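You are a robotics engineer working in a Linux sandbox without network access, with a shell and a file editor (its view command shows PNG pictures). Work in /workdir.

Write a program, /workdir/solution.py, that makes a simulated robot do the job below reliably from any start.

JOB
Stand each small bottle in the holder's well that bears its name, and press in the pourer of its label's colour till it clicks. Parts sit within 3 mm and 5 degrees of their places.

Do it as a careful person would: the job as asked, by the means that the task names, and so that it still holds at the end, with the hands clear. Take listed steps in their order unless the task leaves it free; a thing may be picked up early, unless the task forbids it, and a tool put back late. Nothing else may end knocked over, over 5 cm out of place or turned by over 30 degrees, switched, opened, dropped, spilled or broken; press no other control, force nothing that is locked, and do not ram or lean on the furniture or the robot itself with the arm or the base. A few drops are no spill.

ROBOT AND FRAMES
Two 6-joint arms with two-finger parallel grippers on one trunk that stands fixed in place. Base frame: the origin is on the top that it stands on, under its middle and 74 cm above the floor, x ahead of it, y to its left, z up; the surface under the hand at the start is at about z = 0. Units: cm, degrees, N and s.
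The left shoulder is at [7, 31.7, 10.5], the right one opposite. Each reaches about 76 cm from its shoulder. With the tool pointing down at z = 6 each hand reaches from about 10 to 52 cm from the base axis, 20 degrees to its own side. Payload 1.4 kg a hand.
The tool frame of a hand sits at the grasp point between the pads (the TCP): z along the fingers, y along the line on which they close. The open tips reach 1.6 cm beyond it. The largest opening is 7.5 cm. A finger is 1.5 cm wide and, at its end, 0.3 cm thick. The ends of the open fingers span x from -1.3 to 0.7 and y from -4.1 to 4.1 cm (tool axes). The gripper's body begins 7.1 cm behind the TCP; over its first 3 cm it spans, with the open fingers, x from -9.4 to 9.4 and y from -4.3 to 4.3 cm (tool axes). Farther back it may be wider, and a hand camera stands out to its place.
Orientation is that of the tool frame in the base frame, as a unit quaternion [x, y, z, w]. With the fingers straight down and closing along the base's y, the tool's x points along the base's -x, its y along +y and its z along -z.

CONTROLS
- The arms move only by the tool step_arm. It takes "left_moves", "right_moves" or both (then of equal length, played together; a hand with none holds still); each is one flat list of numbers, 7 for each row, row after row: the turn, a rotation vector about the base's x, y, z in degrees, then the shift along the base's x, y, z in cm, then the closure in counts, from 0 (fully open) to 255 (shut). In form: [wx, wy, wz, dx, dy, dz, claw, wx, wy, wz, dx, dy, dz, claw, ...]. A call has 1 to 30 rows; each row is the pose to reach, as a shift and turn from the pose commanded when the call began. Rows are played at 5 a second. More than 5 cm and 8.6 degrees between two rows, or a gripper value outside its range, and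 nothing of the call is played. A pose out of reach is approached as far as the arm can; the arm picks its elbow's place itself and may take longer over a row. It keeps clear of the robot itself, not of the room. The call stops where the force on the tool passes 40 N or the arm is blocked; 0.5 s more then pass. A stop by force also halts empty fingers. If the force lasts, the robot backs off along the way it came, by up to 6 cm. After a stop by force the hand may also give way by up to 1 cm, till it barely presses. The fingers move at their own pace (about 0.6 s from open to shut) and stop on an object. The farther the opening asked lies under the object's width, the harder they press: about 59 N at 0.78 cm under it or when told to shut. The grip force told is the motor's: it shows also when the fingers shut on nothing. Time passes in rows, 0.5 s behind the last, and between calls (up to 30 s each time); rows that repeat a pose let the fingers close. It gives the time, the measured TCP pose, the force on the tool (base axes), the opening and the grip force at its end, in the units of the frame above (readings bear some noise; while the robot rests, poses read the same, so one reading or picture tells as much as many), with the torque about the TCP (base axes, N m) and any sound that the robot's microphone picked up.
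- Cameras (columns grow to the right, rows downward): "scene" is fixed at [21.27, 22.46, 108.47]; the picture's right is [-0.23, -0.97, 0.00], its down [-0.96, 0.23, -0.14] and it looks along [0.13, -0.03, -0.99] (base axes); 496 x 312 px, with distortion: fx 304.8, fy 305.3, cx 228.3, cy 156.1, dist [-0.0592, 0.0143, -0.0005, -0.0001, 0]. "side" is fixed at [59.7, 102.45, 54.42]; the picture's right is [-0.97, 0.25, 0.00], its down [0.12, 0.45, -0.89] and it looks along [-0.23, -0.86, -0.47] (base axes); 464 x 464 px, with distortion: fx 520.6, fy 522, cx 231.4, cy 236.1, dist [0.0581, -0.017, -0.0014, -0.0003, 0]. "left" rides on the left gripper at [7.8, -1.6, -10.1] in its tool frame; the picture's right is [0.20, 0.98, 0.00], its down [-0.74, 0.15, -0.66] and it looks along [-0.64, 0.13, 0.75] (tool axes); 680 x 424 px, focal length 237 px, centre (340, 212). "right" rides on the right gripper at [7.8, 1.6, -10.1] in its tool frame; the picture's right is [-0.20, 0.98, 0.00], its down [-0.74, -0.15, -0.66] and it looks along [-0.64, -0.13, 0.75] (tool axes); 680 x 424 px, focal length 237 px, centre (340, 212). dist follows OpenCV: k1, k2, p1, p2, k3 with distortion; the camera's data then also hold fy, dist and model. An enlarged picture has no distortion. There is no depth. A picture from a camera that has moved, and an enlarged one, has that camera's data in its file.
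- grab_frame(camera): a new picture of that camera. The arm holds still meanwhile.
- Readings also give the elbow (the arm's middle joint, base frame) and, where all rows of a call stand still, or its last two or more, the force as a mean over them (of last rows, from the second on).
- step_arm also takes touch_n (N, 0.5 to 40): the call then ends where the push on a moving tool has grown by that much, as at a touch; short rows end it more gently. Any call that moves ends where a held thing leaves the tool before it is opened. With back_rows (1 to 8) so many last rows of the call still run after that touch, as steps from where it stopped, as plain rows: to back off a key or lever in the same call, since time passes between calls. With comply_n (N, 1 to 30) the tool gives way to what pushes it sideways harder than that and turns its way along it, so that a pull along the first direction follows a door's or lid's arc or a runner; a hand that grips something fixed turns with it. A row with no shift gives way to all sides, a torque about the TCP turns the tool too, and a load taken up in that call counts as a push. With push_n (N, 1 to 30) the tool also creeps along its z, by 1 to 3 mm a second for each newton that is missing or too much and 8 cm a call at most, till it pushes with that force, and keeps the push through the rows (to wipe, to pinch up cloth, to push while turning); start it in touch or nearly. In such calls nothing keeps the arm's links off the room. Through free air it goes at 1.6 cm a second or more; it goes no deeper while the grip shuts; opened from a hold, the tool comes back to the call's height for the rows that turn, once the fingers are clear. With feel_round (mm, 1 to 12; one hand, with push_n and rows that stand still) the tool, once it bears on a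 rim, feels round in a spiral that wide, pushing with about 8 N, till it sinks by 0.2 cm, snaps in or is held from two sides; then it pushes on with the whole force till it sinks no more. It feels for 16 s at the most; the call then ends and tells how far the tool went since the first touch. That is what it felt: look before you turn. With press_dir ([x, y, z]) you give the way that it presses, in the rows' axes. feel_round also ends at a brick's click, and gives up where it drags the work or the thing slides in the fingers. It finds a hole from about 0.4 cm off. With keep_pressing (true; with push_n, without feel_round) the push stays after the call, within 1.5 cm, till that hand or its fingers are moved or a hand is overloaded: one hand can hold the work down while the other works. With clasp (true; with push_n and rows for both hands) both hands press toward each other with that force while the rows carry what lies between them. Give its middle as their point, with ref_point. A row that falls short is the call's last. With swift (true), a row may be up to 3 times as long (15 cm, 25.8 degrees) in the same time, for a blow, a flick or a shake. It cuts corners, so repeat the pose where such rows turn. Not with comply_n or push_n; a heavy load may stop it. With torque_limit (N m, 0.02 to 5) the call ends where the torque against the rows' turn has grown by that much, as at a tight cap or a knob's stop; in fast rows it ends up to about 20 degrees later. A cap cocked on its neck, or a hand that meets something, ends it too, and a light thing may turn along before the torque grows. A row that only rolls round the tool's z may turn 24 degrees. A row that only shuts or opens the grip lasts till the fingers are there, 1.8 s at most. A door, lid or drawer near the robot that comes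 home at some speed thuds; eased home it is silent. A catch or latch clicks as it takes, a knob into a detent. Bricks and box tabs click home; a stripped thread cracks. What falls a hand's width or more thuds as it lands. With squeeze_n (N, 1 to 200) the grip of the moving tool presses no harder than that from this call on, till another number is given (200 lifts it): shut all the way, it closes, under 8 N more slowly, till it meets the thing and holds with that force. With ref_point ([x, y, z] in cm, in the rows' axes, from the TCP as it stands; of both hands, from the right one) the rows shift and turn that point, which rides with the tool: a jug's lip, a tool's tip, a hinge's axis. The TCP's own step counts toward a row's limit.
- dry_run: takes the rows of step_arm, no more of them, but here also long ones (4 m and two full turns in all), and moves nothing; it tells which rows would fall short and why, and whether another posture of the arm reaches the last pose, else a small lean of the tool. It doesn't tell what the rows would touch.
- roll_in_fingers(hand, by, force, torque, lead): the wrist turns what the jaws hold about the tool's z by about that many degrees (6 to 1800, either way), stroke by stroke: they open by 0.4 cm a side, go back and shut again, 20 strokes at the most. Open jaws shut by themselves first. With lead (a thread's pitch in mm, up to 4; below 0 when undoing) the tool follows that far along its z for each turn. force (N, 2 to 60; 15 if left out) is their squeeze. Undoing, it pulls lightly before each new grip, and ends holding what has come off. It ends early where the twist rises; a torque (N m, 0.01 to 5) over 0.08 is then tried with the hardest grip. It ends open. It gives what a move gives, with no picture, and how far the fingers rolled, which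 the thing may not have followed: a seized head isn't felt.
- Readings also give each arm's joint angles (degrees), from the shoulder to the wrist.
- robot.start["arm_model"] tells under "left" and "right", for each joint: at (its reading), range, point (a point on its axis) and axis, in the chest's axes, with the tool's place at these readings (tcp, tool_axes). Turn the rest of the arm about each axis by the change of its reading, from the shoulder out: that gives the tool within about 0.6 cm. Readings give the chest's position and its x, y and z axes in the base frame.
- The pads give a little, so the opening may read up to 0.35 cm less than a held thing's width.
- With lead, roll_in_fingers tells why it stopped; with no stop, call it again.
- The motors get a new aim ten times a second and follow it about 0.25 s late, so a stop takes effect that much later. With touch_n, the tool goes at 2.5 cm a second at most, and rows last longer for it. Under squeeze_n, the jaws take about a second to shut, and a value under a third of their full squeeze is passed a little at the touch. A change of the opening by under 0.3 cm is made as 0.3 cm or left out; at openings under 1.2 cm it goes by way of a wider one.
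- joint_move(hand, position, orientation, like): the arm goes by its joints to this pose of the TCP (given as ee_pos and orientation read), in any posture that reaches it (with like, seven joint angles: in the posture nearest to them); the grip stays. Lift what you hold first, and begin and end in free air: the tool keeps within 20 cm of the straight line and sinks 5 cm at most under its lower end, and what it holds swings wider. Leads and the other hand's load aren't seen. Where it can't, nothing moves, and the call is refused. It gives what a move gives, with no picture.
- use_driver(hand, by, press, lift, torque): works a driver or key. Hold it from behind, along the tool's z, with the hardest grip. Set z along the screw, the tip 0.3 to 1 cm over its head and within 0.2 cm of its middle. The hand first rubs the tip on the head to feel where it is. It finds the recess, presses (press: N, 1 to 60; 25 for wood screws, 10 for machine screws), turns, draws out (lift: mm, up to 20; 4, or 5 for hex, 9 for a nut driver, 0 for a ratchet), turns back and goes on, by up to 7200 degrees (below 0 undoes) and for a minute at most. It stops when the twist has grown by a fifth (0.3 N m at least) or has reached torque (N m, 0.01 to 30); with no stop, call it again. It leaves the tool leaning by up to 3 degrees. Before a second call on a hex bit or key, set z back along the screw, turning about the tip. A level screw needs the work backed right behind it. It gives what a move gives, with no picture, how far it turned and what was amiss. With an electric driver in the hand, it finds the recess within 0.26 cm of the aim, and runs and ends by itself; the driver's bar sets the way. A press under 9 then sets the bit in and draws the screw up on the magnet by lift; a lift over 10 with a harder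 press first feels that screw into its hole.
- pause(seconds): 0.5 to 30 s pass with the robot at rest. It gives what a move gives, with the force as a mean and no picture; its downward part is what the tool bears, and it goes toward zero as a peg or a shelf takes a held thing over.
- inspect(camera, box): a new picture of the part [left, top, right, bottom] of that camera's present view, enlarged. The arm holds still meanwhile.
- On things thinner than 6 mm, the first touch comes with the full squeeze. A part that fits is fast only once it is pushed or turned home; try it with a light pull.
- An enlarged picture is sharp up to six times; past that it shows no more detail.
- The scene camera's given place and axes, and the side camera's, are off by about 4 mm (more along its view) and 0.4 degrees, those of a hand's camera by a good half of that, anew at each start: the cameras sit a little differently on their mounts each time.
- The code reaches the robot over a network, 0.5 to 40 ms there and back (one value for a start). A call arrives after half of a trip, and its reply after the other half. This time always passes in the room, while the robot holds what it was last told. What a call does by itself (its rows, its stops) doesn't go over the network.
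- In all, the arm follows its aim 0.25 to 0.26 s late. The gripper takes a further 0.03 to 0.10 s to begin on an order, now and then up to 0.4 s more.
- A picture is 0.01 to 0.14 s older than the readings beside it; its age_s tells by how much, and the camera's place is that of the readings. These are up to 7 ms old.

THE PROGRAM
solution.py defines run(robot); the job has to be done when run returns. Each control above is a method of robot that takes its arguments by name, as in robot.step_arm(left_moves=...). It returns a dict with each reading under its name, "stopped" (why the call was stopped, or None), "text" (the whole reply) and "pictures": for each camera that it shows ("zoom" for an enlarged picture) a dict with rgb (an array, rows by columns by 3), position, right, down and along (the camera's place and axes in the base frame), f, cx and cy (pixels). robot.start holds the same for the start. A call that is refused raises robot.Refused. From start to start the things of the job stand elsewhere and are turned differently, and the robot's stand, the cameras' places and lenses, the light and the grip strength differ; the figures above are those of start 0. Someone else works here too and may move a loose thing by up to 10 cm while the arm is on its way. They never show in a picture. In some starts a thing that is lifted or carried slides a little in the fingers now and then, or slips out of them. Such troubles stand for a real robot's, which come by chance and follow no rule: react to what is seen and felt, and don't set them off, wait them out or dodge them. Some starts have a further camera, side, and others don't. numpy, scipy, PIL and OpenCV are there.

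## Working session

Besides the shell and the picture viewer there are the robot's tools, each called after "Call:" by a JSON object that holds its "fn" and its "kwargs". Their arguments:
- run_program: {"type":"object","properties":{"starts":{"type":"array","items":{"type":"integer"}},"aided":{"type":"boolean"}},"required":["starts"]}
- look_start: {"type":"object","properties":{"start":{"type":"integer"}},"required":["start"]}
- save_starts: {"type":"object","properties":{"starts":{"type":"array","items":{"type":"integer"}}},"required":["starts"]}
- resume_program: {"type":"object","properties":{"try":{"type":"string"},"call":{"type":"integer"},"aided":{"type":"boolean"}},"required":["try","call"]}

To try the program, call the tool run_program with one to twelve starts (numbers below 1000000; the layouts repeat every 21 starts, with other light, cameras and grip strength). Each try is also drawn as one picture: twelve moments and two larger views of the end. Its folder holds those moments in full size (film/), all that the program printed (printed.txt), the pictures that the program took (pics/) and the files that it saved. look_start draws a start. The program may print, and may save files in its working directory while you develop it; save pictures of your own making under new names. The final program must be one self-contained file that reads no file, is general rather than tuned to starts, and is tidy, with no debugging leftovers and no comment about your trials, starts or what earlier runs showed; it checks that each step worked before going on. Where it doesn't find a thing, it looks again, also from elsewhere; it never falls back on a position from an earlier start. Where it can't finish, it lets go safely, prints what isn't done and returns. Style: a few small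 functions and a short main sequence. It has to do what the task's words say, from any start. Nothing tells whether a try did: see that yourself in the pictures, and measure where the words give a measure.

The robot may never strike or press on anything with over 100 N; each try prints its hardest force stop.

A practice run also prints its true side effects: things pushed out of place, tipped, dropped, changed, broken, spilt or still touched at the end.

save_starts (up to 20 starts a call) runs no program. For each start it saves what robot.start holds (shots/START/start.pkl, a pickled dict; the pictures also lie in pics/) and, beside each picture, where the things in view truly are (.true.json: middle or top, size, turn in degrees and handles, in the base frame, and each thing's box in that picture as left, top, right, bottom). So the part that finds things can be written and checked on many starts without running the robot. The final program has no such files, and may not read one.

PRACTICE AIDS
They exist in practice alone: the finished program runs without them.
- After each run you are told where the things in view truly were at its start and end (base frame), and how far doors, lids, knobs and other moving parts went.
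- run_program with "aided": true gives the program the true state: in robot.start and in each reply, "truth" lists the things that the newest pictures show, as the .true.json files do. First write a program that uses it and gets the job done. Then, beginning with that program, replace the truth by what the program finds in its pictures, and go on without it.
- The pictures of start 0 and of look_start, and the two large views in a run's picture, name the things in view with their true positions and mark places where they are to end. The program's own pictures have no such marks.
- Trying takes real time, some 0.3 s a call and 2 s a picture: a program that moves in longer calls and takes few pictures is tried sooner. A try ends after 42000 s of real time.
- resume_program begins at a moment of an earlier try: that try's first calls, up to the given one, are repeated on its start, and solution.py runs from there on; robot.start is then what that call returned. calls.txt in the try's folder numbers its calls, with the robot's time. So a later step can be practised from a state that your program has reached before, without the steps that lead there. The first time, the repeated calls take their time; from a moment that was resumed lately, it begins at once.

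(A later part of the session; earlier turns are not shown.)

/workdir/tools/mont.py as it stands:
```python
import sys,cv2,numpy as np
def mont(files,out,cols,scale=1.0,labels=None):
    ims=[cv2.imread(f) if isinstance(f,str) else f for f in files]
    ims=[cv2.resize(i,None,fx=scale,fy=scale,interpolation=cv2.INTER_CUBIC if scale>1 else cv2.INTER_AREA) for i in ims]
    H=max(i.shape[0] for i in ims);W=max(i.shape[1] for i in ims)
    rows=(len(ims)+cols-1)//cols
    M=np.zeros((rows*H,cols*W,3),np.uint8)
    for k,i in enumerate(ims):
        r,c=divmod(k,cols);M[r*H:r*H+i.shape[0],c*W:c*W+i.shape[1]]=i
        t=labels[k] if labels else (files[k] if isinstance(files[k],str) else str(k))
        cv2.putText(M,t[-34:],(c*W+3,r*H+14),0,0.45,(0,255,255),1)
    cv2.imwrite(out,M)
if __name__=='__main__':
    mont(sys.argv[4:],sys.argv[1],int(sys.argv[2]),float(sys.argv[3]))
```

View /workdir/v/a.png

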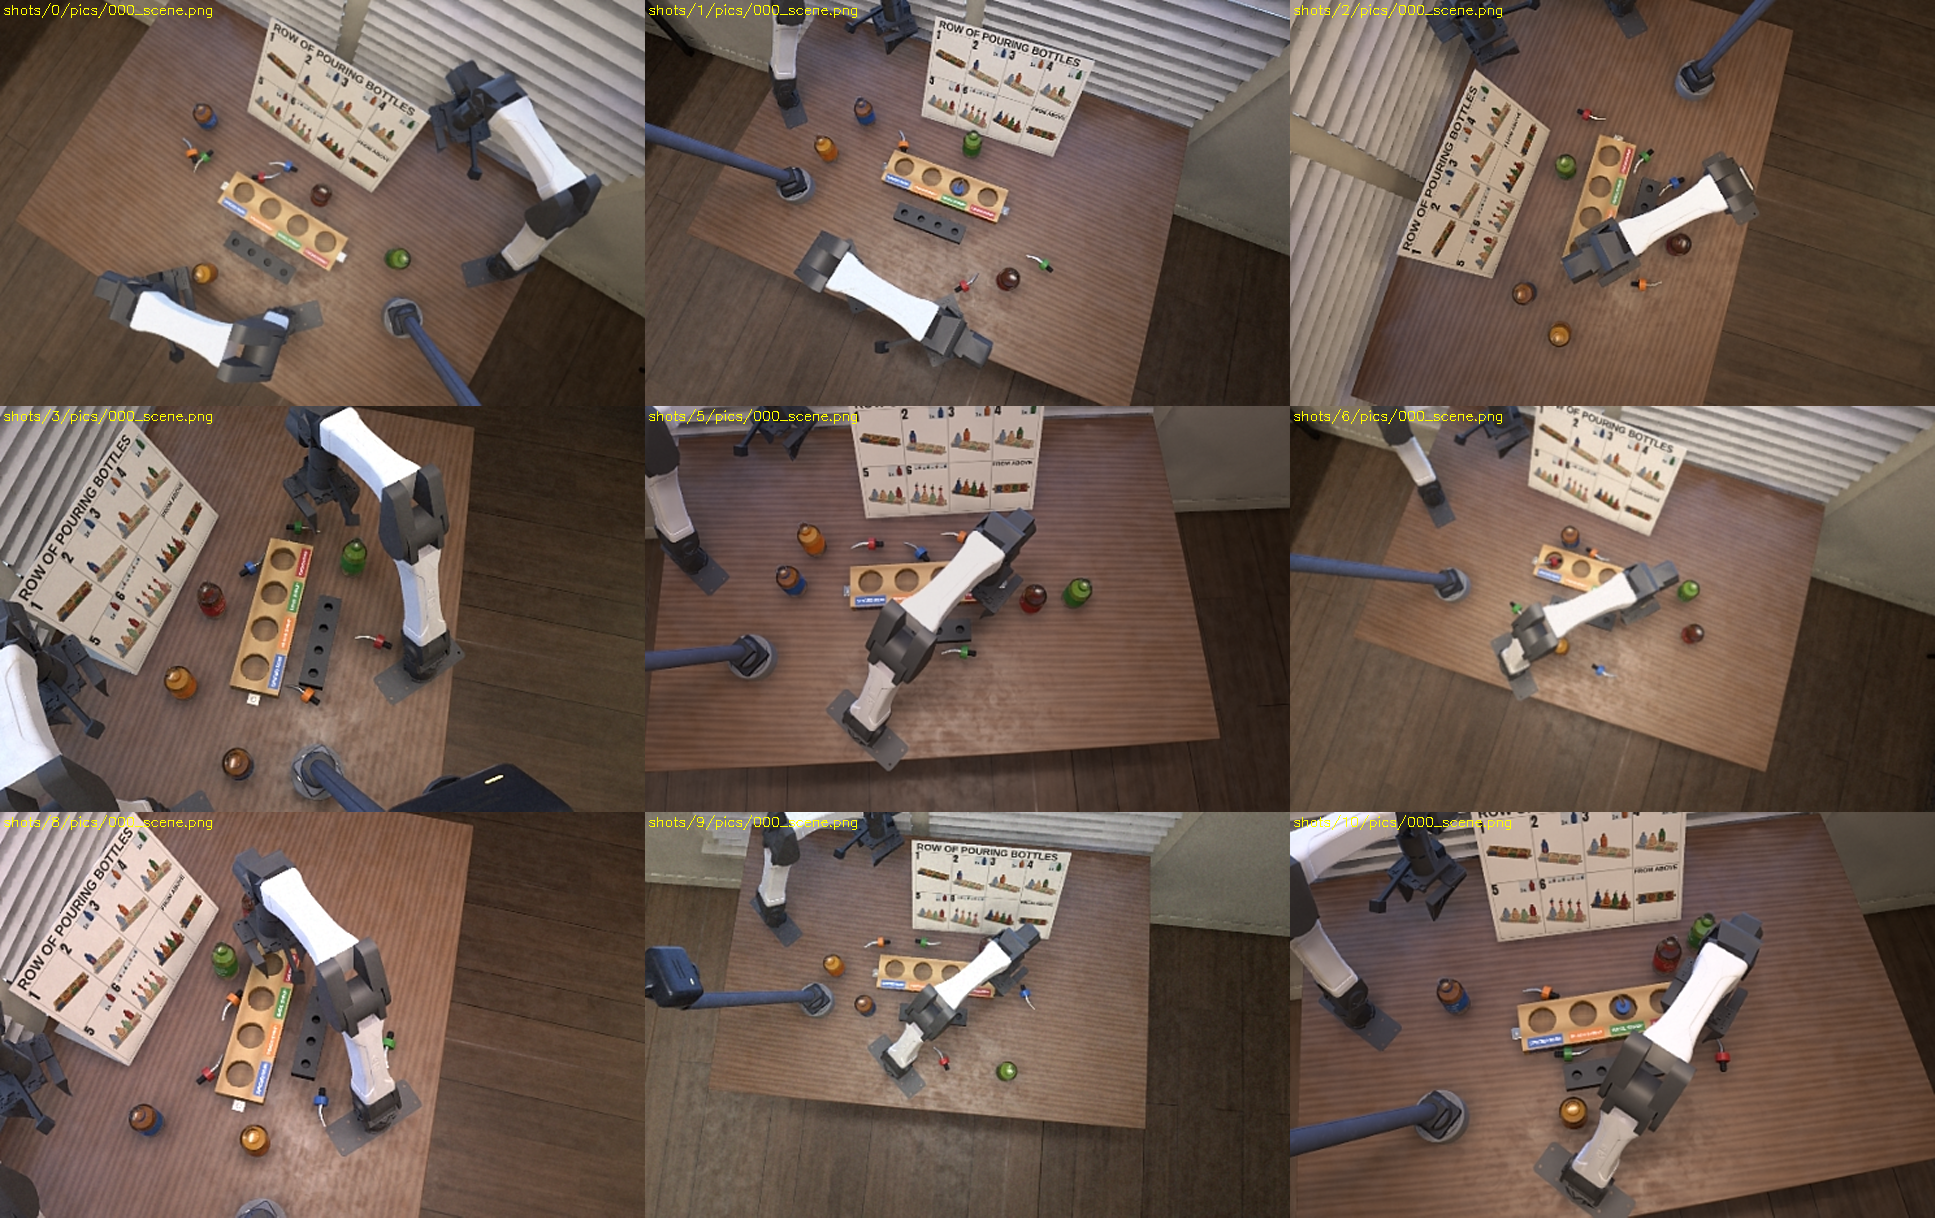

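View /workdir/v/b.png

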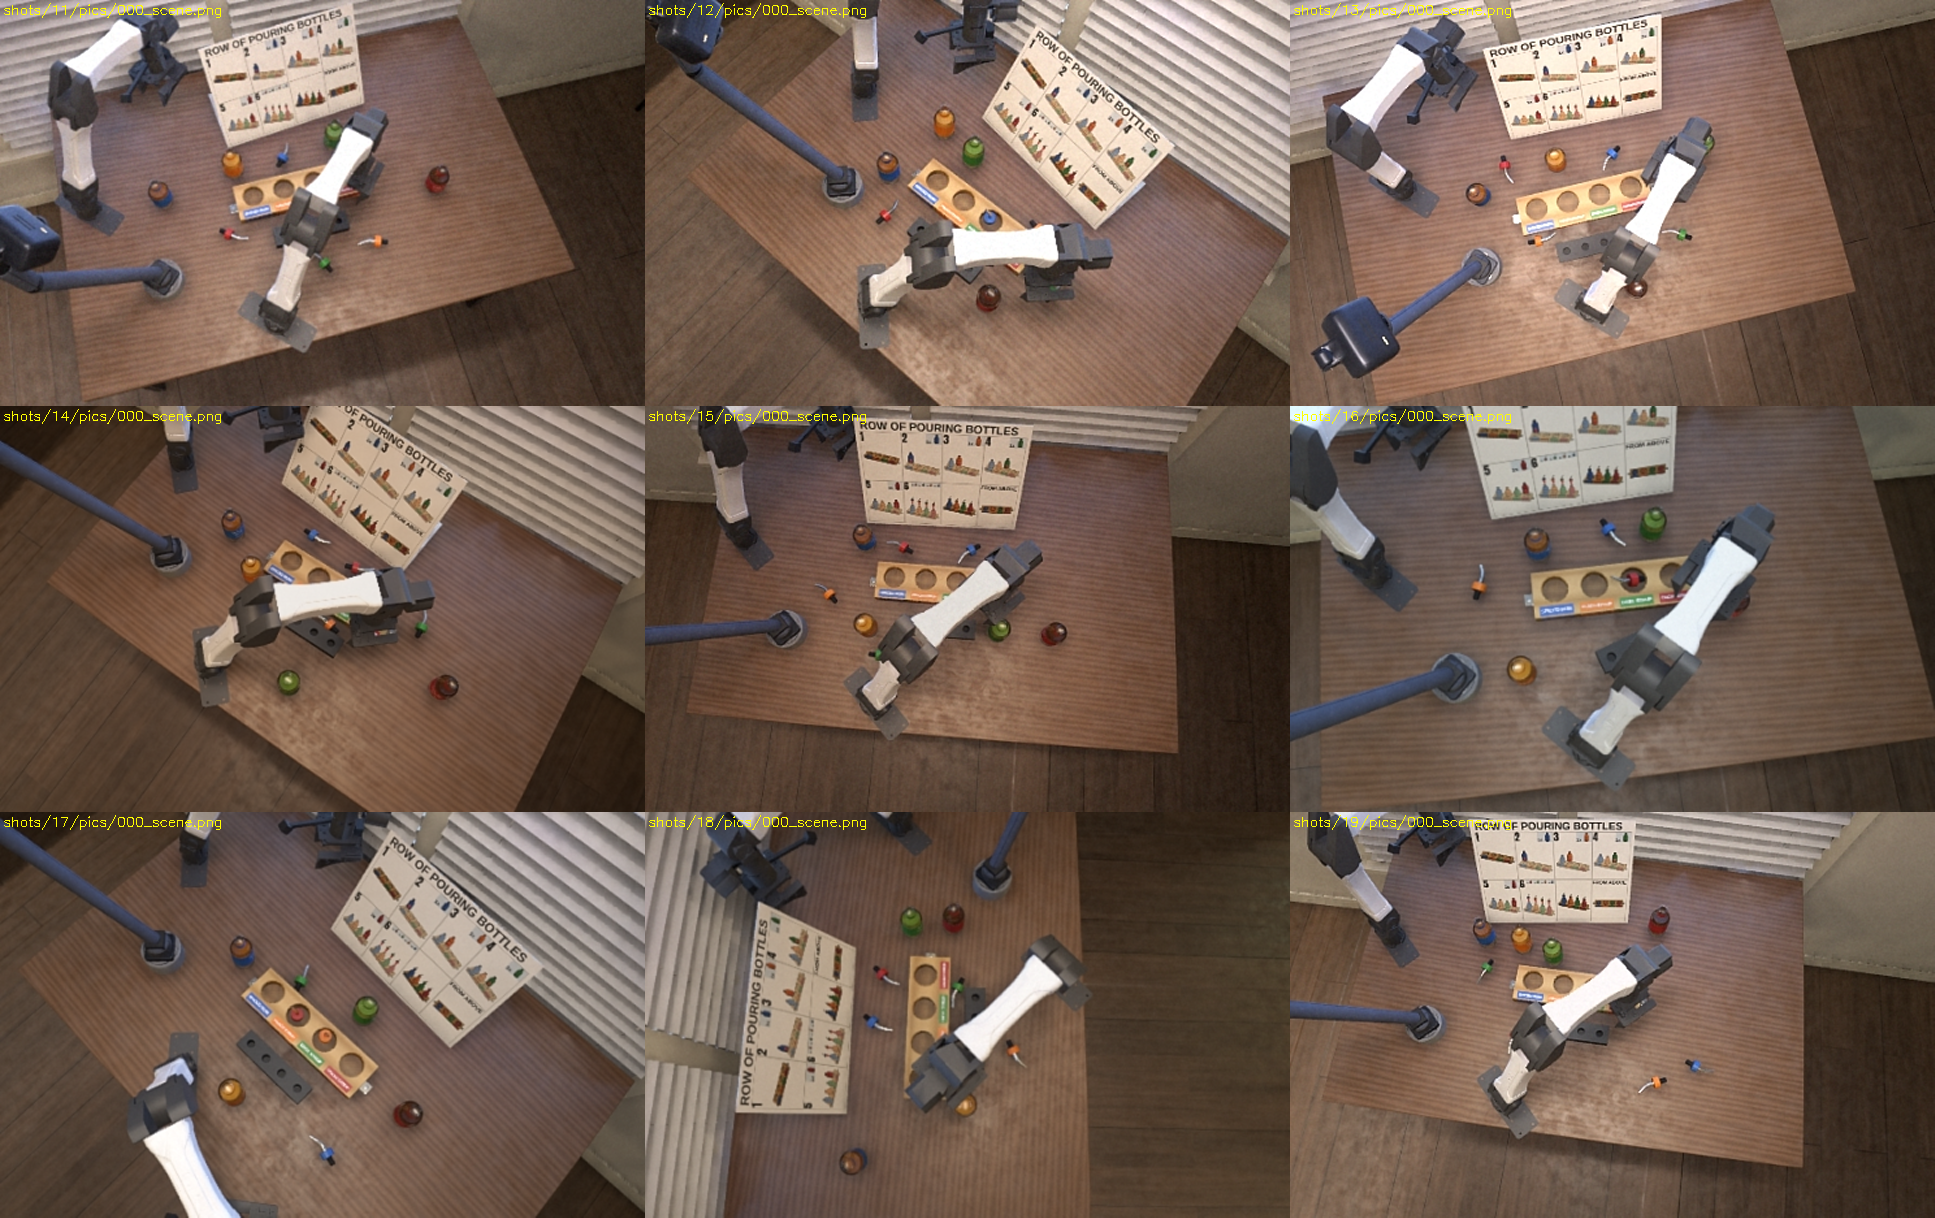

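```bash
cd /workdir; cat > solution.py <<'E'
import numpy as np, cv2, time
def run(robot):
    print([a for a in dir(robot) if not a.startswith('_')])
    print(robot.start.get('truth'))
    for cam,box in [('side',[0,100,230,310]),('side',[0,120,115,230]),('side',[100,105,215,220]),('side',[20,200,135,310]),('side',[110,170,225,285]),
                    ('side',[110,335,195,405]),('side',[170,200,340,345]),('side',[330,280,410,380]),('scene',[160,120,280,230]),('scene',[130,95,180,145]),('scene',[185,110,235,155])]:
        t=time.time()
        r=robot.inspect(camera=cam,box=box)
        p=r['pictures']['zoom']
        print(time.time()-t,{k:(v if k!='rgb' else v.shape) for k,v in p.items()}, list(r.keys()), r['text'])
E
```

```text
(no output)
```

Call:
{"fn": "run_program", "kwargs": {"starts": [0], "aided": true}}

```text
start 0: the program ran to its end; ended at 0 s after 11 calls; force stops 0; side effects: none; picture: runs/003_start0/film.png
truly, at the start (base frame, cm): spiced rum bottle middle [64.8, 38.5, 5.9], turned -44.0 degrees; peach syrup bottle middle [23.2, 47.2, 5.9], turned 101.0 degrees; basil syrup bottle middle [15.1, -2.6, 5.9], turned 103.0 degrees; cacao syrup bottle middle [36.1, 12.8, 5.9], turned -69.0 degrees; blue pourer middle [47.0, 20.4, 1.5], turned 143.0 degrees; orange pourer middle [57.6, 44.7, 1.5], turned 96.0 degrees; green pourer middle [53.9, 42.4, 1.4], turned -153.0 degrees; red pourer middle [44.9, 26.0, 1.5], turned -15.0 degrees; pourer block middle [24.0, 32.5, 1.4], turned -135.0 degrees; leaflet middle [56.0, 5.7, 13.3], turned -138.0 degrees
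truly, at the end (base frame, cm): spiced rum bottle middle [64.8, 38.5, 5.9], turned -44.0 degrees; peach syrup bottle middle [23.2, 47.2, 5.9], turned 101.0 degrees; basil syrup bottle middle [15.1, -2.6, 5.9], turned 103.0 degrees; cacao syrup bottle middle [36.1, 12.8, 5.9], turned -69.0 degrees; blue pourer middle [47.0, 20.4, 1.5], turned 143.0 degrees; orange pourer middle [57.6, 44.7, 1.5], turned 96.0 degrees; green pourer middle [53.9, 42.4, 1.4], turned -153.0 degrees; red pourer middle [44.9, 26.0, 1.5], turned -15.0 degrees; pourer block middle [24.0, 32.5, 1.4], turned -135.0 degrees; leaflet middle [56.0, 5.7, 13.3], turned -138.0 degrees
, cx and cy of its own
0.39404773712158203 {'position': array([ 59.7 , 102.45,  54.42]), 'right': array([-0.967 ,  0.2548,  0.    ]), 'down': array([ 0.1185,  0.4497, -0.8853]), 'along': array([-0.2256, -0.8561, -0.465 ]), 'f': 2854.2, 'cx': 662.5, 'cy': -497.0, 'age_s': 0.067, 'rgb': (464, 464, 3)} ['stopped', 'text', '5.48 times; it has an f, cx and cy of its own', 'truth', 'pictures'] 5.48 times; it has an f, cx and cy of its own
0.43206119537353516 {'position': array([ 59.7 , 102.45,  54.42]), 'right': array([-0.967 ,  0.2548,  0.    ]), 'down': array([ 0.1185,  0.4497, -0.8853]), 'along': array([-0.2256, -0.8561, -0.465 ]), 'f': 1423.7, 'cx': 167.6, 'cy': 132.8, 'age_s': 0.087, 'rgb': (464, 464, 3)} ['stopped', 'text', '2.73 times; it has an f, cx and cy of its own', 'truth', 'pictures'] 2.73 times; it has an f, cx and cy of its own
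0.3791041374206543 {'position': array([ 59.7 , 102.45,  54.42]), 'right': array([-0.967 ,  0.2548,  0.    ]), 'down': array([ 0.1185,  0.4497, -0.8853]), 'along': array([-0.2256, -0.8561, -0.465 ]), 'f': 2434.2, 'cx': -412.4, 'cy': -203.8, 'age_s': 0.097, 'rgb': (464, 464, 3)} ['stopped', 'text', '4.68 times; it has an f, cx and cy of its own', 'truth', 'pictures'] 4.68 times; it has an f, cx and cy of its own
0.32966041564941406 {'position': array([ 21.27,  22.46, 108.47]), 'right': array([-0.2328, -0.9725,  0.    ]), 'down': array([-0.9631,  0.2306, -0.1385]), 'along': array([ 0.1347, -0.0322, -0.9904]), 'f': 859.7, 'cx': 271.5, 'cy': 101.9, 'age_s': 0.124, 'rgb': (312, 496, 3)} ['stopped', 'text', '2.82 times; it has an f, cx and cy of its own', 'truth', 'pictures'] 2.82 times; it has an f, cx and cy of its own
0.3071579933166504 {'position': array([ 21.27,  22.46, 108.47]), 'right': array([-0.2328, -0.9725,  0.    ]), 'down': array([-0.9631,  0.2306, -0.1385]), 'along': array([ 0.1347, -0.0322, -0.9904]), 'f': 1885.0, 'cx': 704.1, 'cy': 379.8, 'age_s': 0.067, 'rgb': (312, 496, 3)} ['stopped', 'text', '6.18 times; it has an f, cx and cy of its own', 'truth', 'pictures'] 6.18 times; it has an f, cx and cy of its own
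0.3247363567352295 {'position': array([ 21.27,  22.46, 108.47]), 'right': array([-0.2328, -0.9725,  0.    ]), 'down': array([-0.9631,  0.2306, -0.1385]), 'along': array([ 0.1347, -0.0322, -0.9904]), 'f': 2108.7, 'cx': 374.8, 'cy': 319.0, 'age_s': 0.077, 'rgb': (312, 496, 3)} ['stopped', 'text', '6.92 times; it has an f, cx and cy of its own', 'truth', 'pictures'] 6.92 times; it has an f, cx and cy of its own
```

```bash
cd /workdir; ls runs/003_start0 runs/003_start0/pics; head -c 1500 runs/003_start0/printed.txt; python3 tools/mont.py v/a.png 4 1 $(ls runs/003_start0/pics/*zoom*.png)
```

```text
runs/003_start0:
calls.txt
film
film.png
pics
printed.txt
solution.py

runs/003_start0/pics:
000_left.json
000_left.png
000_right.json
000_right.png
000_scene.json
000_scene.png
000_side.json
000_side.png
001_zoom.json
001_zoom.png
002_zoom.json
002_zoom.png
003_zoom.json
003_zoom.png
004_zoom.json
004_zoom.png
005_zoom.json
005_zoom.png
006_zoom.json
006_zoom.png
007_zoom.json
007_zoom.png
008_zoom.json
008_zoom.png
009_zoom.json
009_zoom.png
010_zoom.json
010_zoom.png
011_zoom.json
011_zoom.png
['Refused', 'start']
[{'name': 'spiced rum bottle', 'centre': [64.8, 38.5, 5.9], 'size': [5.4, 5.4, 11.8], 'yaw': -44.0, 'tilt': 0, 'foot_top_z': [0.0, 11.8]}, {'name': 'peach syrup bottle', 'centre': [23.2, 47.2, 5.9], 'size': [5.4, 5.4, 11.8], 'yaw': 101.0, 'tilt': 0, 'foot_top_z': [0.0, 11.8]}, {'name': 'basil syrup bottle', 'centre': [15.1, -2.6, 5.9], 'size': [5.4, 5.4, 11.8], 'yaw': 103.0, 'tilt': 0, 'foot_top_z': [0.0, 11.8]}, {'name': 'cacao syrup bottle', 'centre': [36.1, 12.8, 5.9], 'size': [5.4, 5.4, 11.8], 'yaw': -69.0, 'tilt': 0, 'foot_top_z': [0.0, 11.8]}, {'name': 'blue pourer', 'centre': [47.0, 20.4, 1.5], 'size': [3.1, 3.0, 8.0], 'yaw': 143.0, 'tilt': 90, 'foot_top_z':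 [-0.3, 3.2]}, {'name': 'orange pourer', 'centre': [57.6, 44.7, 1.5], 'size': [3.1, 3.0, 8.0], 'yaw': 96.0, 'tilt': 90, 'foot_top_z': [-0.3, 3.2]}, {'name': 'green pourer', 'centre': [53.9, 42.4, 1.4], 'size': [3.1, 3.0, 8.0], 'yaw': -153.0, 'tilt': 90, 'foot_top_z': [-0.7, 3.6]}, {'name': 'red pourer', 'centre': [44.9, 26.0, 1.5], 'size': [3.1, 3.0, 8.0], 'yaw': -15.0, 'tilt': 90, 'foot_top_z': [-0.3, 3.2]}, {'name': 'pourer block', 'centre': [24.0, 32.5, 1.4], 'size': [20.0, 5.0, 2.8], 'yaw': -135.0, 'tilt': 0, 'foot_top_z': [0.0, 2.8]}, {'name': 'leaflet', 'centre': [56.0, 5.7, 13.3], 'size': [42.0, 19.3, 26.5], 'yaw': -138.0, 'tilt': 0, 'foot_top_z': [0.0, 26.5]}]
0.5394055843353271 {'position': array([ 59.7 , 102.45,  54.42]), 'right': array([-0.967 ,  0.2548,  0.    ]), 'down': array([ 0.1
```

View /workdir/v/a.png

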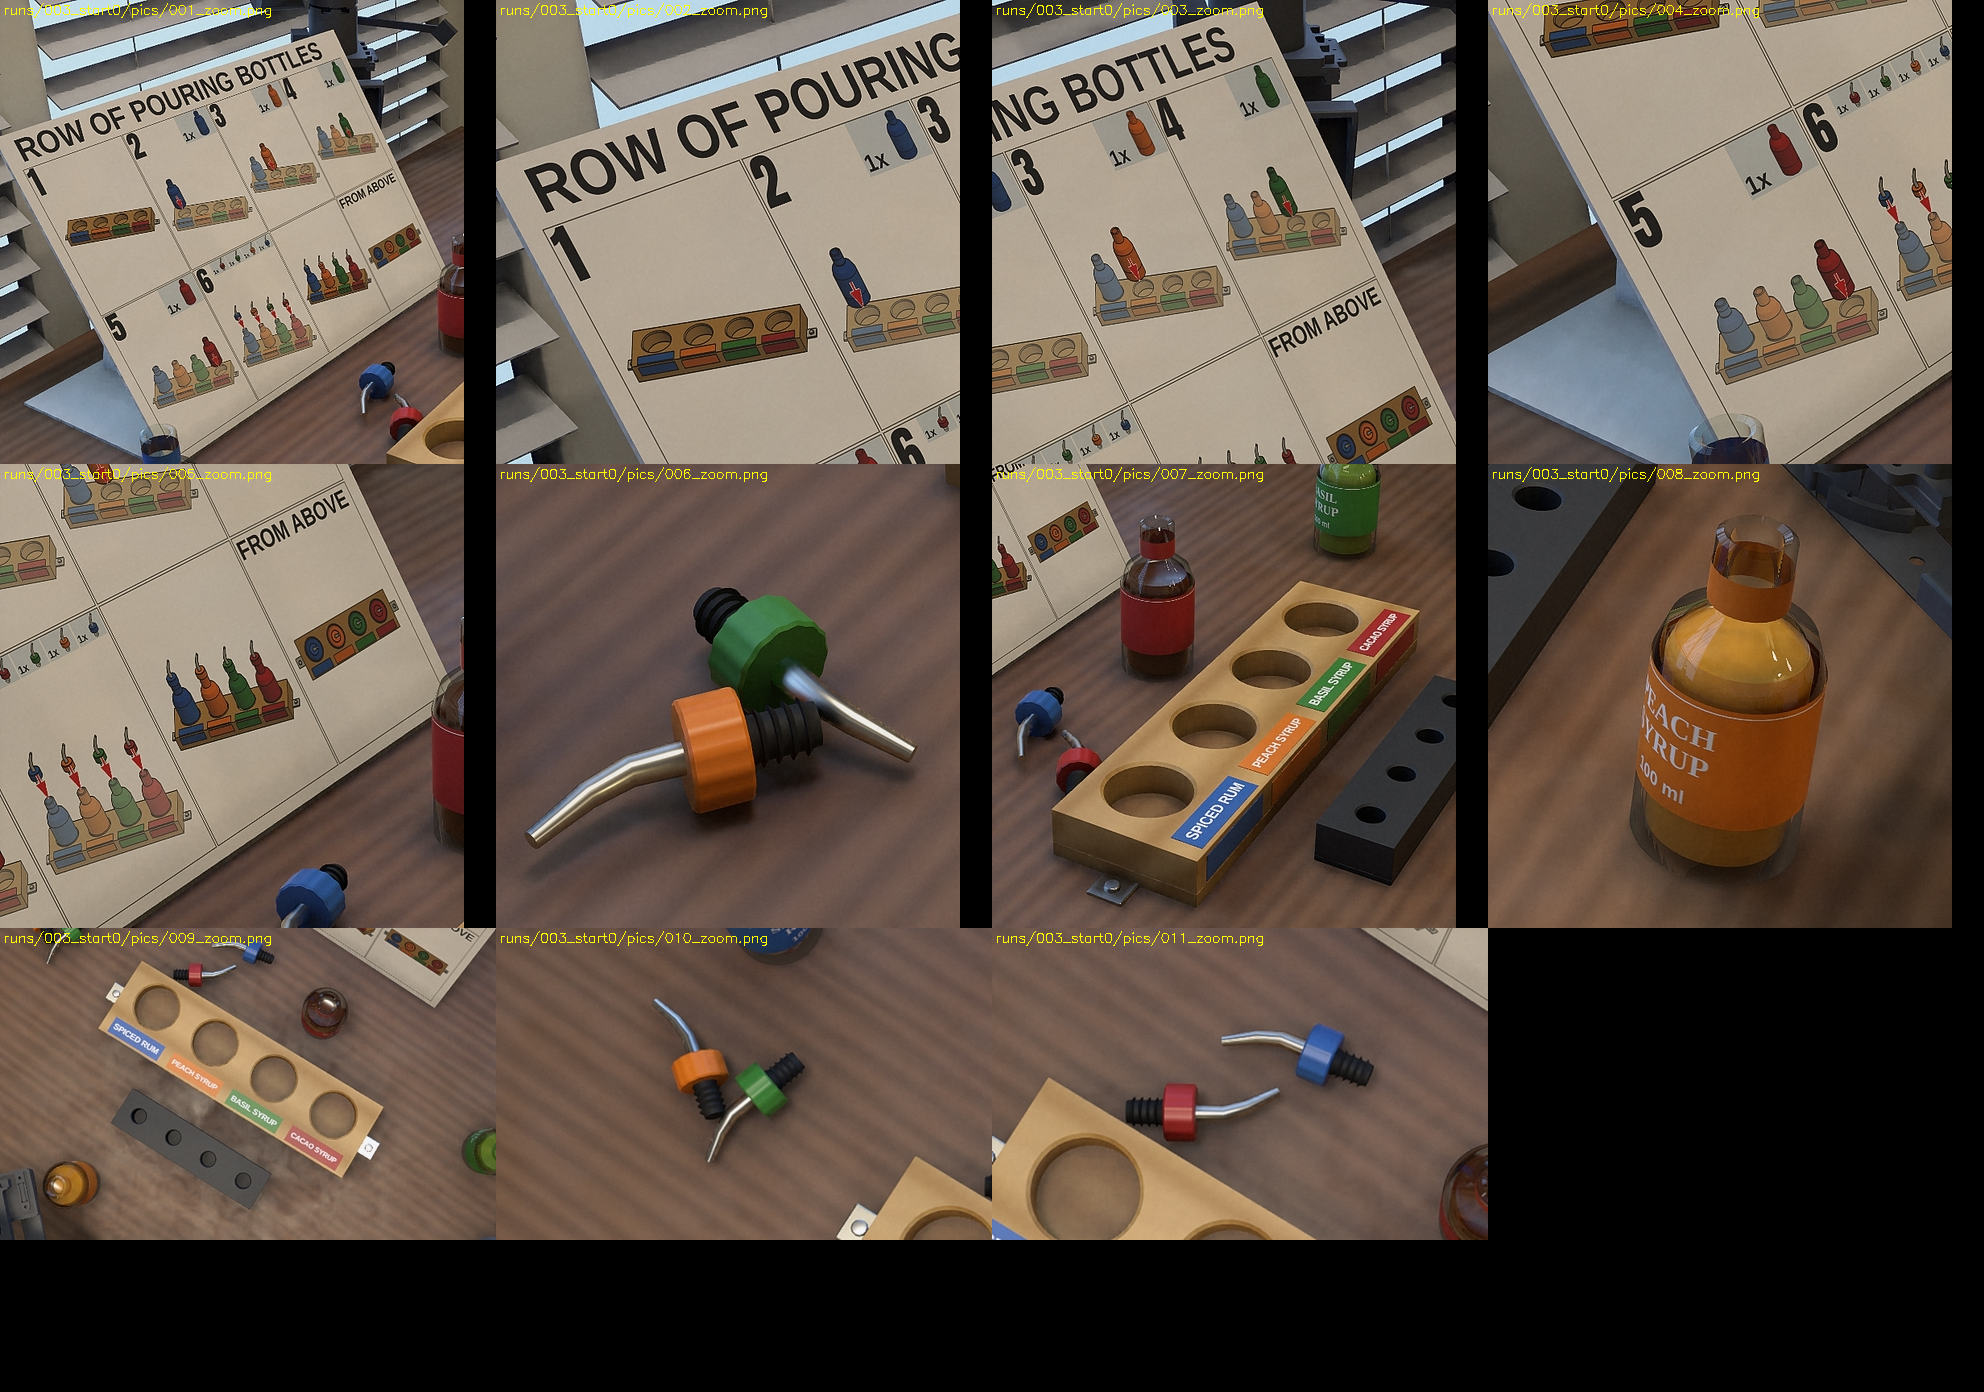

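```bash
cd /workdir
cat > tools/kin0.py <<'E'
import pickle,numpy as np
from scipy.spatial.transform import Rotation as Rot
np.set_printoptions(precision=3,suppress=True,linewidth=160)
def fk(m,q):
    R=np.eye(3);t=np.zeros(3);pts=[];ax=[]
    for i in range(7):
        a=np.array(m['axis'][i]);p=np.array(m['point'][i])
        pts.append(R@p+t);ax.append(R@a)
        if np.linalg.norm(a)<.5: continue
        Ri=Rot.from_rotvec(a/np.linalg.norm(a)*np.radians(q[i]-m['at'][i])).as_matrix()
        t=t+R@(p-Ri@p);R=R@Ri
    return R@np.array(m['tcp'])+t,R@np.array(m['tool_axes']).T,np.array(pts),np.array(ax)
if __name__=='__main__':
  for s in (0,1,5):
    d=pickle.load(open(f'shots/{s}/start.pkl','rb'))
    for h in ('left','right'):
        m=d['arm_model'][h]
        p,R,pts,ax=fk(m,[0,0,0,90,90,90,0])
        print(s,h,p,R.ravel());
        if s==0: print(np.c_[pts,ax])
E
python3 tools/kin0.py
cat > solution.py <<'E'
import numpy as np, cv2, time
from scipy.spatial.transform import Rotation as Rot
def show(r):
    print({k:v for k,v in r.items() if k not in('text','pictures','truth') and not k.startswith('left')}, list(r.get('pictures',{})))
def run(robot):
    t=time.time()
    r=robot.step_arm(right_moves=[0,0,0,0,0,4,0, 0,0,0,0,0,8,0, 0,0,0,0,0,12,0]); print(r['text']); show(r); print(time.time()-t)
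    for k in range(3):
        r=robot.step_arm(right_moves=[0,0,0,0,0,0,0]); show(r); print(time.time()-t)
    r=robot.pause(seconds=1); show(r); print(time.time()-t)
    for k in range(8):
        r=robot.step_arm(right_moves=[0,0,0,0,0.1,0,0]*2); print(r['right_ee_pos'],r['right_orientation'],r['right_contact_force'],time.time()-t)
    r=robot.dry_run(right_moves=[0,0,0,50,0,0,0]); print(r['text']); show(r)
    r=robot.joint_move(hand='right',position=[30,-30,25],orientation=[0,1,0,0]); print(r['text']);  print(time.time()-t)
    r=robot.joint_move(hand='right',position=[40,-30,25],orientation=list(Rot.from_euler('y',180-60,degrees=True).as_quat())); print(r['text']);  print(time.time()-t)
    r=robot.grab_frame(camera='side'); print(r['text']); show(r);  print(time.time()-t)
    p=r['pictures']['side']
    def box(p,X,h):
        d=np.array(X)-p['position'];u=p['cx']+p['f']*(d@p['right'])/(d@p['along']);v=p['cy']+p['f']*(d@p['down'])/(d@p['along']);w=h*p['f']/(d@p['along'])
        H,W=p['rgb'].shape[:2]
        return [int(max(0,u-w)),int(max(0,v-w)),int(min(W,u+w)),int(min(H,v+w))]
    ps=robot.start['pictures']['scene']
    for q in [Rot.from_euler('y',120,degrees=True),Rot.from_euler('y',90,degrees=True),Rot.from_euler('y',90,degrees=True)*Rot.from_euler('z',90,degrees=True),Rot.from_euler('y',90,degrees=True)*Rot.from_euler('z',-90,degrees=True)]:
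        try:
            r=robot.joint_move(hand='right',position=[50,-30,25],orientation=list(q.as_quat())); show(r)
        except robot.Refused as e: print(e); continue
        X=np.array(r['right_ee_pos'])-q.apply([0,0,9])
        robot.inspect(camera='side',box=box(p,X,16));robot.inspect(camera='scene',box=box(ps,X,14))
    robot.grab_frame(camera='right')
E
```

```text
0 left [28.1   29.997  8.377] [-1.  0. -0. -0.  1. -0.  0.  0. -1.]
[[ 6.    30.    -4.09   0.     0.    -1.   ]
 [ 7.996 29.996  0.     0.     1.     0.   ]
 [ 7.996 29.996  0.     0.     0.     0.   ]
 [ 7.995 29.997 26.4    0.     1.    -0.   ]
 [32.503 29.999 32.405  0.     1.    -0.   ]
 [36.449 30.002 25.009  1.    -0.    -0.   ]
 [32.502 30.    21.474  0.     0.     1.   ]]
0 right [ 28.098 -29.998   8.378] [-1. -0. -0. -0.  1.  0.  0. -0. -1.]
[[  6.    -30.     -4.09    0.      0.      1.   ]
 [  7.997 -29.997  -0.     -0.      1.      0.   ]
 [  7.997 -29.997  -0.      0.      0.      0.   ]
 [  7.996 -29.994  26.403  -0.      1.     -0.   ]
 [ 32.5   -30.     32.407  -0.      1.     -0.   ]
 [ 36.449 -30.003  25.002  -1.     -0.      0.   ]
 [ 32.495 -30.002  21.477  -0.      0.     -1.   ]]
1 left [28.1   30.006  8.372] [-1. -0. -0. -0.  1.  0.  0.  0. -1.]
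1 right [ 28.108 -29.993   8.373] [-1. -0.  0. -0.  1.  0. -0.  0. -1.]
5 left [28.1   29.998  8.375] [-1. -0.  0. -0.  1. -0. -0. -0. -1.]
5 right [ 28.095 -29.999   8.377] [-1.  0. -0. -0.  1.  0.  0. -0. -1.]
```

Call:
{"fn": "run_program", "kwargs": {"starts": [15], "aided": true}}

```text
start 15: the program crashed; ended at 12 s after 15 calls; force stops 0; side effects: none; picture: runs/004_start15/film.png
truly, at the start (base frame, cm): spiced rum bottle middle [31.5, 5.8, 5.9], turned 54.0 degrees; peach syrup bottle middle [17.0, -13.3, 5.9], turned 1.0 degrees; basil syrup bottle middle [42.4, -36.7, 5.9], turned 92.0 degrees; cacao syrup bottle middle [52.5, -46.7, 5.9], turned -160.0 degrees; blue pourer middle [51.0, -14.9, 1.5], turned -99.0 degrees; orange pourer middle [14.5, 1.7, 1.5], turned -179.0 degrees; green pourer middle [15.5, -21.9, 1.5], turned 44.0 degrees; red pourer middle [38.1, -1.1, 1.5], turned -162.0 degrees; pourer block middle [31.1, -25.5, 1.4], turned -45.0 degrees; leaflet middle [57.2, 3.2, 13.3], turned -43.0 degrees
truly, at the end (base frame, cm): spiced rum bottle middle [31.5, 5.8, 5.9], turned 54.0 degrees; peach syrup bottle middle [17.0, -13.3, 5.9], turned 1.0 degrees; basil syrup bottle middle [42.4, -36.7, 5.9], turned 92.0 degrees; cacao syrup bottle middle [52.5, -46.7, 5.9], turned -160.0 degrees; blue pourer middle [51.0, -14.9, 1.5], turned -99.0 degrees; orange pourer middle [14.5, 1.7, 1.5], turned -179.0 degrees; green pourer middle [15.5, -21.9, 1.5], turned 44.0 degrees; red pourer middle [38.1, -1.1, 1.5], turned -162.0 degrees; pourer block middle [31.1, -25.5, 1.4], turned -45.0 degrees; leaflet middle [57.2, 3.2, 13.3], turned -43.0 degrees
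5.9, 0.0, 67.3, 87.1, 89.3, 0.9], 'right_elbow': [19.52, -29.9, 34.3], "right joints allow a turn about the tool's z of": [120.0, -120.0], 'chest position': [0.02, 0.01, 10.51], 'chest axes': [[1.0, 0.0, 0.0], [0.0, 1.0, 0.0], [0.0, 0.0, 1.0]]} []
1.3791062831878662
{'stopped': None, 't': 4.4, 'right_ee_pos': [39.79, -29.38, 14.87], 'right_orientation': [0.003, 1.0, 0.006, -0.002], 'right_contact_force': [-1.3, 0.1, 0.0], 'right_mean force': [-0.55, -0.01, -0.4], 'right_wrist_torque': [0.01, -0.03, 0.0], 'right_opening': 7.51, 'right_finger_force': 0.1, 'right_joint angles': [0.6, 25.9, 0.0, 67.3, 87.1, 89.3, 0.9], 'right_elbow': [19.52, -29.9, 34.3], 'chest position': [0.02, 0.01, 10.51], 'chest axes': [[1.0, 0.0, 0.0], [0.0, 1.0, 0.0], [0.0, 0.0, 1.0]]} []
1.9978435039520264
[39.74, -29.38, 14.88] [0.003, 1.0, 0.006, -0.004] [-0.1, -0.1, -0.4] 2.4004480838775635
[39.72, -29.34, 14.89] [0.002, 1.0, 0.006, -0.004] [-0.8, 0.5, -0.1] 2.991591215133667
[39.73, -29.34, 14.89] [0.002, 1.0, 0.006, -0.004] [-1.7, 0.5, -0.1] 3.430131435394287
[39.74, -29.28, 14.89] [0.002, 1.0, 0.006, -0.004] [-1.5, -0.9, 0.4] 3.86357045173645
[39.74, -29.27, 14.89] [0.001, 1.0, 0.006, -0.003] [-1.2, 0.2, -0.7] 4.296941518783569
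[39.74, -29.2, 14.89] [0.001, 1.0, 0.006, -0.003] [-1.0, -0.4, -0.1] 4.7382612228393555
[39.74, -29.19, 14.89] [0.001, 1.0, 0.006, -0.003] [-1.0, -0.5, -0.2] 5.174688100814819
[39.74, -28.96, 14.91] [0.0, 1.0, 0.006, -0.003] [0.3, 0.3, -0.8] 5.797714471817017
right hand would fall short: row 1 (row 1: joint 4 at its end (1 is at the shoulder); short by 49.7 cm and 0.0 degrees; no clear posture reaches the last pose from here)
{'stopped': None, 'right hand would fall short': 'row 1 (row 1: joint 4 at its end (1 is at the shoulder); short by 49.7 cm and 0.0 degrees; no clear posture reaches the last pose from here)'} []
Traceback (most recent call last):
  File "solution.py", line 14, in run
    r=robot.joint_move(hand='right',position=[30,-30,25],orientation=[0,1,0,0]); print(r['text']);  print(time.time()-t)
Refused: it found no way there; nothing moved
```

```bash
cd /workdir; head -c 1800 runs/004_start15/printed.txt; cat runs/004_start15/calls.txt | head -5 | cut -c1-300
```

```text
t: 0.8
left_ee_pos: [39.74, 29.36, 11.42]
left_orientation: [-0.002, 1.0, -0.006, -0.005]
left_contact_force: [-0.2, -0.3, -0.6]
left_wrist_torque: [0.01, -0.03, 0.01]
left_opening: 7.51
left_finger_force: 0.1
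left_joint angles: [0.6, 25.2, 0.0, 76.3, 79.2, 89.3, 0.8]
left_elbow: [19.2, 29.79, 34.42]
right_ee_pos: [40.02, -29.37, 14.83]
right_orientation: [0.003, 1.0, 0.006, 0.002]
right_contact_force: [-0.1, -1.0, 0.2]
right_wrist_torque: [0.02, 0.0, -0.03]
right_opening: 7.51
right_finger_force: 0.2
right_joint angles: [0.6, 25.9, 0.0, 67.3, 86.6, 89.3, 0.9]
right_elbow: [19.52, -29.9, 34.3]
right hand out of reach, approached as far as the arm can: row 1 (row 1: joint 4 at its end (1 is at the shoulder); short by 1.2 cm and 0.0 degrees)
right joints allow a turn about the tool's z of: [120.0, -120.0]
chest position: [0.02, 0.01, 10.51]
chest axes: [[1.0, 0.0, 0.0], [0.0, 1.0, 0.0], [0.0, 0.0, 1.0]]
{'stopped': None, 't': 0.8, 'right_ee_pos': [40.02, -29.37, 14.83], 'right_orientation': [0.003, 1.0, 0.006, 0.002], 'right_contact_force': [-0.1, -1.0, 0.2], 'right_wrist_torque': [0.02, 0.0, -0.03], 'right_opening': 7.51, 'right_finger_force': 0.2, 'right_joint angles': [0.6, 25.9, 0.0, 67.3, 86.6, 89.3, 0.9], 'right_elbow': [19.52, -29.9, 34.3], 'right hand out of reach, approached as far as the arm can': 'row 1 (row 1: joint 4 at its end (1 is at the shoulder); short by 1.2 cm and 0.0 degrees)', "right joints allow a turn about the tool's z of": [120.0, -120.0], 'chest position': [0.02, 0.01, 10.51], 'chest axes': [[1.0, 0.0, 0.0], [0.0, 1.0, 0.0], [0.0, 0.0, 1.0]]} []
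0.3860890865325928
{'stopped': None, 't': 1.5, 'right_ee_pos': [39.79, -29.38, 14.86], 'right_orientation': [0.003, 1.0, 0.006, -0.002], 'right_contact_force': [-1.3, -0.1, 1.0], 'right_mean force': [-0.1 0.8 s step_arm
2 1.5 s step_arm
3 2.2 s step_arm
4 2.9 s step_arm
5 4.4 s pause
```

```bash
cd /workdir; mkdir -p exp; cat > exp/lib0.py <<'E'
import numpy as np, cv2, time, pickle
from scipy.spatial.transform import Rotation as Rot
np.set_printoptions(precision=2,suppress=True,linewidth=170)
def rx(a): c,s=np.cos(a),np.sin(a); return np.array([[1,0,0],[0,c,-s],[0,s,c]])
def ry(a): c,s=np.cos(a),np.sin(a); return np.array([[c,0,s],[0,1,0],[-s,0,c]])
def rz(a): c,s=np.cos(a),np.sin(a); return np.array([[c,-s,0],[s,c,0],[0,0,1]])
D=np.pi/180
FLIP=np.diag([-1.,1,-1])
# own joints: yaw (ccw), shoulder, elbow, pitch, side, roll in degrees; zero = upper arm up, forearm level, tool down
def toq(hand,a):
    s=1 if hand=='right' else -1
    return np.array([s*a[0],a[1],a[3]-90,a[4]-90,-s*(a[5]-90),-s*a[6]])
def base(hand): return np.array([6,-30 if hand=='right' else 30,10.5])
def fk(hand,q):
    q=np.asarray(q)*D
    R=rz(q[0]);p=base(hand)+R@[2,0,0]
    R=R@ry(q[1]);p=p+R@[0,0,26.4]
    R=R@ry(q[2]);p=p+R@[24.5,0,6]
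    R=R@ry(q[3]);p=p+R@[0,0,-7.4]
    R=R@rx(q[4])@rz(q[5])@FLIP
    return p+R@[4.4,0,16.63],R
def ik(hand,p,R):
    w=p-R@[4.4,0,16.63]-base(hand)
    a=np.arctan2(w[1],w[0]);M=rz(-a)@R@FLIP
    side=-np.arcsin(M[1,2]);pit=np.arctan2(M[0,2],M[2,2]);roll=np.arctan2(M[1,0],M[1,1])
    r=np.hypot(w[0],w[1])-2+7.4*np.sin(pit);z=w[2]+7.4*np.cos(pit)
    l1,l2=26.4,np.hypot(24.5,6);d=np.hypot(r,z)
    if d>l1+l2: return None
    sh=np.arctan2(r,z)-np.arccos((l1*l1+d*d-l2*l2)/(2*l1*d))
    el=np.pi-np.arccos((l1*l1+l2*l2-d*d)/(2*l1*l2))-np.arctan2(24.5,6)
    return np.array([a,sh,el,pit-sh-el,side,roll])/D
LO=np.array([-148,-88,-88,-178,-88,-118]);HI=np.array([148,118,85,-2,88,118])
def ok(q,m=0): return q is not None and (q>=LO+m).all() and (q<=HI-m).all()
def orient(az,lean,roll=0,side=0): return rz(az*D)@ry(-lean*D)@rx(side*D)@rz(roll*D)@FLIP
class Arm:
    def __init__(s,robot,hand):
        s.robot,s.hand,s.claw=robot,hand,0; s.take(robot.start); s.cp,s.cR=s.p.copy(),s.R.copy()
    def take(s,r):
        h=s.hand;s.r=r
        s.p=np.array(r[h+'_ee_pos']);s.R=Rot.from_quat(r[h+'_orientation']).as_matrix();s.q=toq(h,r[h+'_joint angles'])
        s.F=np.array(r.get(h+'_mean force',r[h+'_contact_force']));s.open=r[h+'_opening'];s.T=np.array(r[h+'_wrist_torque'])
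        for k in r:
            if 'reach' in k or 'sound' in k or 'hear' in k or 'clear' in k: print('   NOTE',k,r[k])
        if r['stopped']: print('   STOP',r['stopped'])
        return r
    def play(s,poses,**kw):
        for i in range(0,len(poses),30):
            rows=[]
            for p,R in poses[i:i+30]: rows+=[*Rot.from_matrix(R@s.cR.T).as_rotvec(degrees=True),*(p-s.cp),s.claw]
            s.take(s.robot.step_arm(**{s.hand+'_moves':[float(x) for x in rows]},**kw)); s.cp,s.cR=p,R
            if s.r['stopped']: s.cp,s.cR=s.p.copy(),s.R.copy(); break
        return s.r
    def joints(s,q,hold=2,**kw):
        q0=ik(s.hand,s.cp,s.cR);n=1
        while True:
            P=[fk(s.hand,q0+(q-q0)*t) for t in np.linspace(0,1,n+1)]
            if all(np.linalg.norm(a[0]-b[0])<3.5 and Rot.from_matrix(a[1]@b[1].T).magnitude()<7*D for a,b in zip(P,P[1:])): break
            n+=1
        return s.play(P[1:]+P[-1:]*hold,**kw)
    def goto(s,p,R,**kw):
        q=ik(s.hand,np.array(p,float),R); assert ok(q),q
        return s.joints(q,**kw)
    def line(s,p,R=None,step=2.,hold=2,**kw):
        R=s.cR if R is None else R;p=np.array(p,float);w=Rot.from_matrix(R@s.cR.T).as_rotvec()
        n=int(max(np.linalg.norm(p-s.cp)/step,np.linalg.norm(w)/(6*D)))+1
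        P=[(s.cp+(p-s.cp)*t,Rot.from_rotvec(w*t).as_matrix()@s.cR) for t in np.linspace(0,1,n+1)[1:]]
        return s.play(P+P[-1:]*hold,**kw)
    def grip(s,c,n=5,**kw):
        s.claw=c; return s.play([(s.cp,s.cR)]*n,**kw)
def pix(p,X):
    d=np.array(X,float)-p['position'];x=(d@p['right'])/(d@p['along']);y=(d@p['down'])/(d@p['along'])
    if 'dist' in p:
        r2=x*x+y*y;k=1+p['dist'][0]*r2+p['dist'][1]*r2*r2;x,y=x*k,y*k
    return p['cx']+p['f']*x,p['cy']+p.get('fy',p['f'])*y,d@p['along']
def box(p,X,h):
    u,v,z=pix(p,X);w=h*p['f']/z;H,W=p['rgb'].shape[:2]
    return [int(max(0,u-w)),int(max(0,v-w)),int(min(W,u+w)),int(min(H,v+w))]
E
cat > exp/e2.py <<'E'
def run(robot):
    A=Arm(robot,'right');log=[]
    print(A.q,ik('right',A.p,A.R),fk('right',A.q)[0],A.p)
    ps,pc=robot.start['pictures']['side'],robot.start['pictures']['scene']
    def rec(tag,cams):
        e=dict(tag=tag,q=A.q,p=A.p,R=A.R,cp=A.cp,cR=A.cR,F=A.F,pics={})
        print(tag,'q',A.q,'cmd-read',ik('right',A.cp,A.cR)-A.q,'fk err',fk('right',A.q)[0]-A.p,'F',A.F)
        for c in cams:
            if c=='right': e['pics'][c]=robot.grab_frame(camera='right')['pictures']['right']
            else: e['pics'][c]=robot.inspect(camera=c,box=box(robot.start['pictures'][c],A.p-A.R@[0,0,10],16))['pictures']['zoom']
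        log.append(e)
    A.line([42,-29,22],orient(0,25))
    for roll in (0,90,-90):
        A.goto([52,-30,30],orient(0,90,roll)); rec('shape',['side','scene'])
    A.goto([52,-30,30],orient(0,60))
    c=np.array([39.3,-17.3,3])
    for az,lean,roll,side,off in [(20,30,0,0,(0,0,20)),(20,30,40,0,(0,0,20)),(20,30,-40,0,(0,0,20)),(20,30,0,0,(0,0,20)),(20,30,90,0,(0,0,20)),(20,30,-90,0,(0,0,20)),(20,30,0,0,(0,0,20)),
            (20,20,0,0,(-8,-4,20)),(45,20,0,0,(-10,4,18)),(-5,20,0,0,(-3,-12,18)),(20,45,0,0,(-3,0,18)),(20,60,0,0,(-3,0,18)),(20,30,0,30,(-3,0,18)),(20,30,0,-30,(-3,0,18)),(20,30,-60,30,(-3,0,20)),(20,30,60,-30,(-3,0,20)),(20,12,0,0,(-5,-2,16)),(20,30,0,0,(0,0,20))]:
        try: A.goto(c+off,orient(az,lean,roll,side))
        except AssertionError as e: print('no ik',e); continue
        rec('look',['right'])
    A.joints(np.array([-60,-20,10,-40,0,0.])); rec('park',['right'])
    pics=[robot.inspect(camera='scene',box=box(pc,c+[d,-d,0],h))['pictures']['zoom'] for d,h in((0,17),(-10,7),(0,7),(10,7))]
    pics+=[robot.inspect(camera='side',box=box(ps,c,20))['pictures']['zoom']]
    pickle.dump((log,pics),open('e2.pkl','wb'))
E
cat exp/lib0.py exp/e2.py > solution.py
```

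```text
(no output)
```

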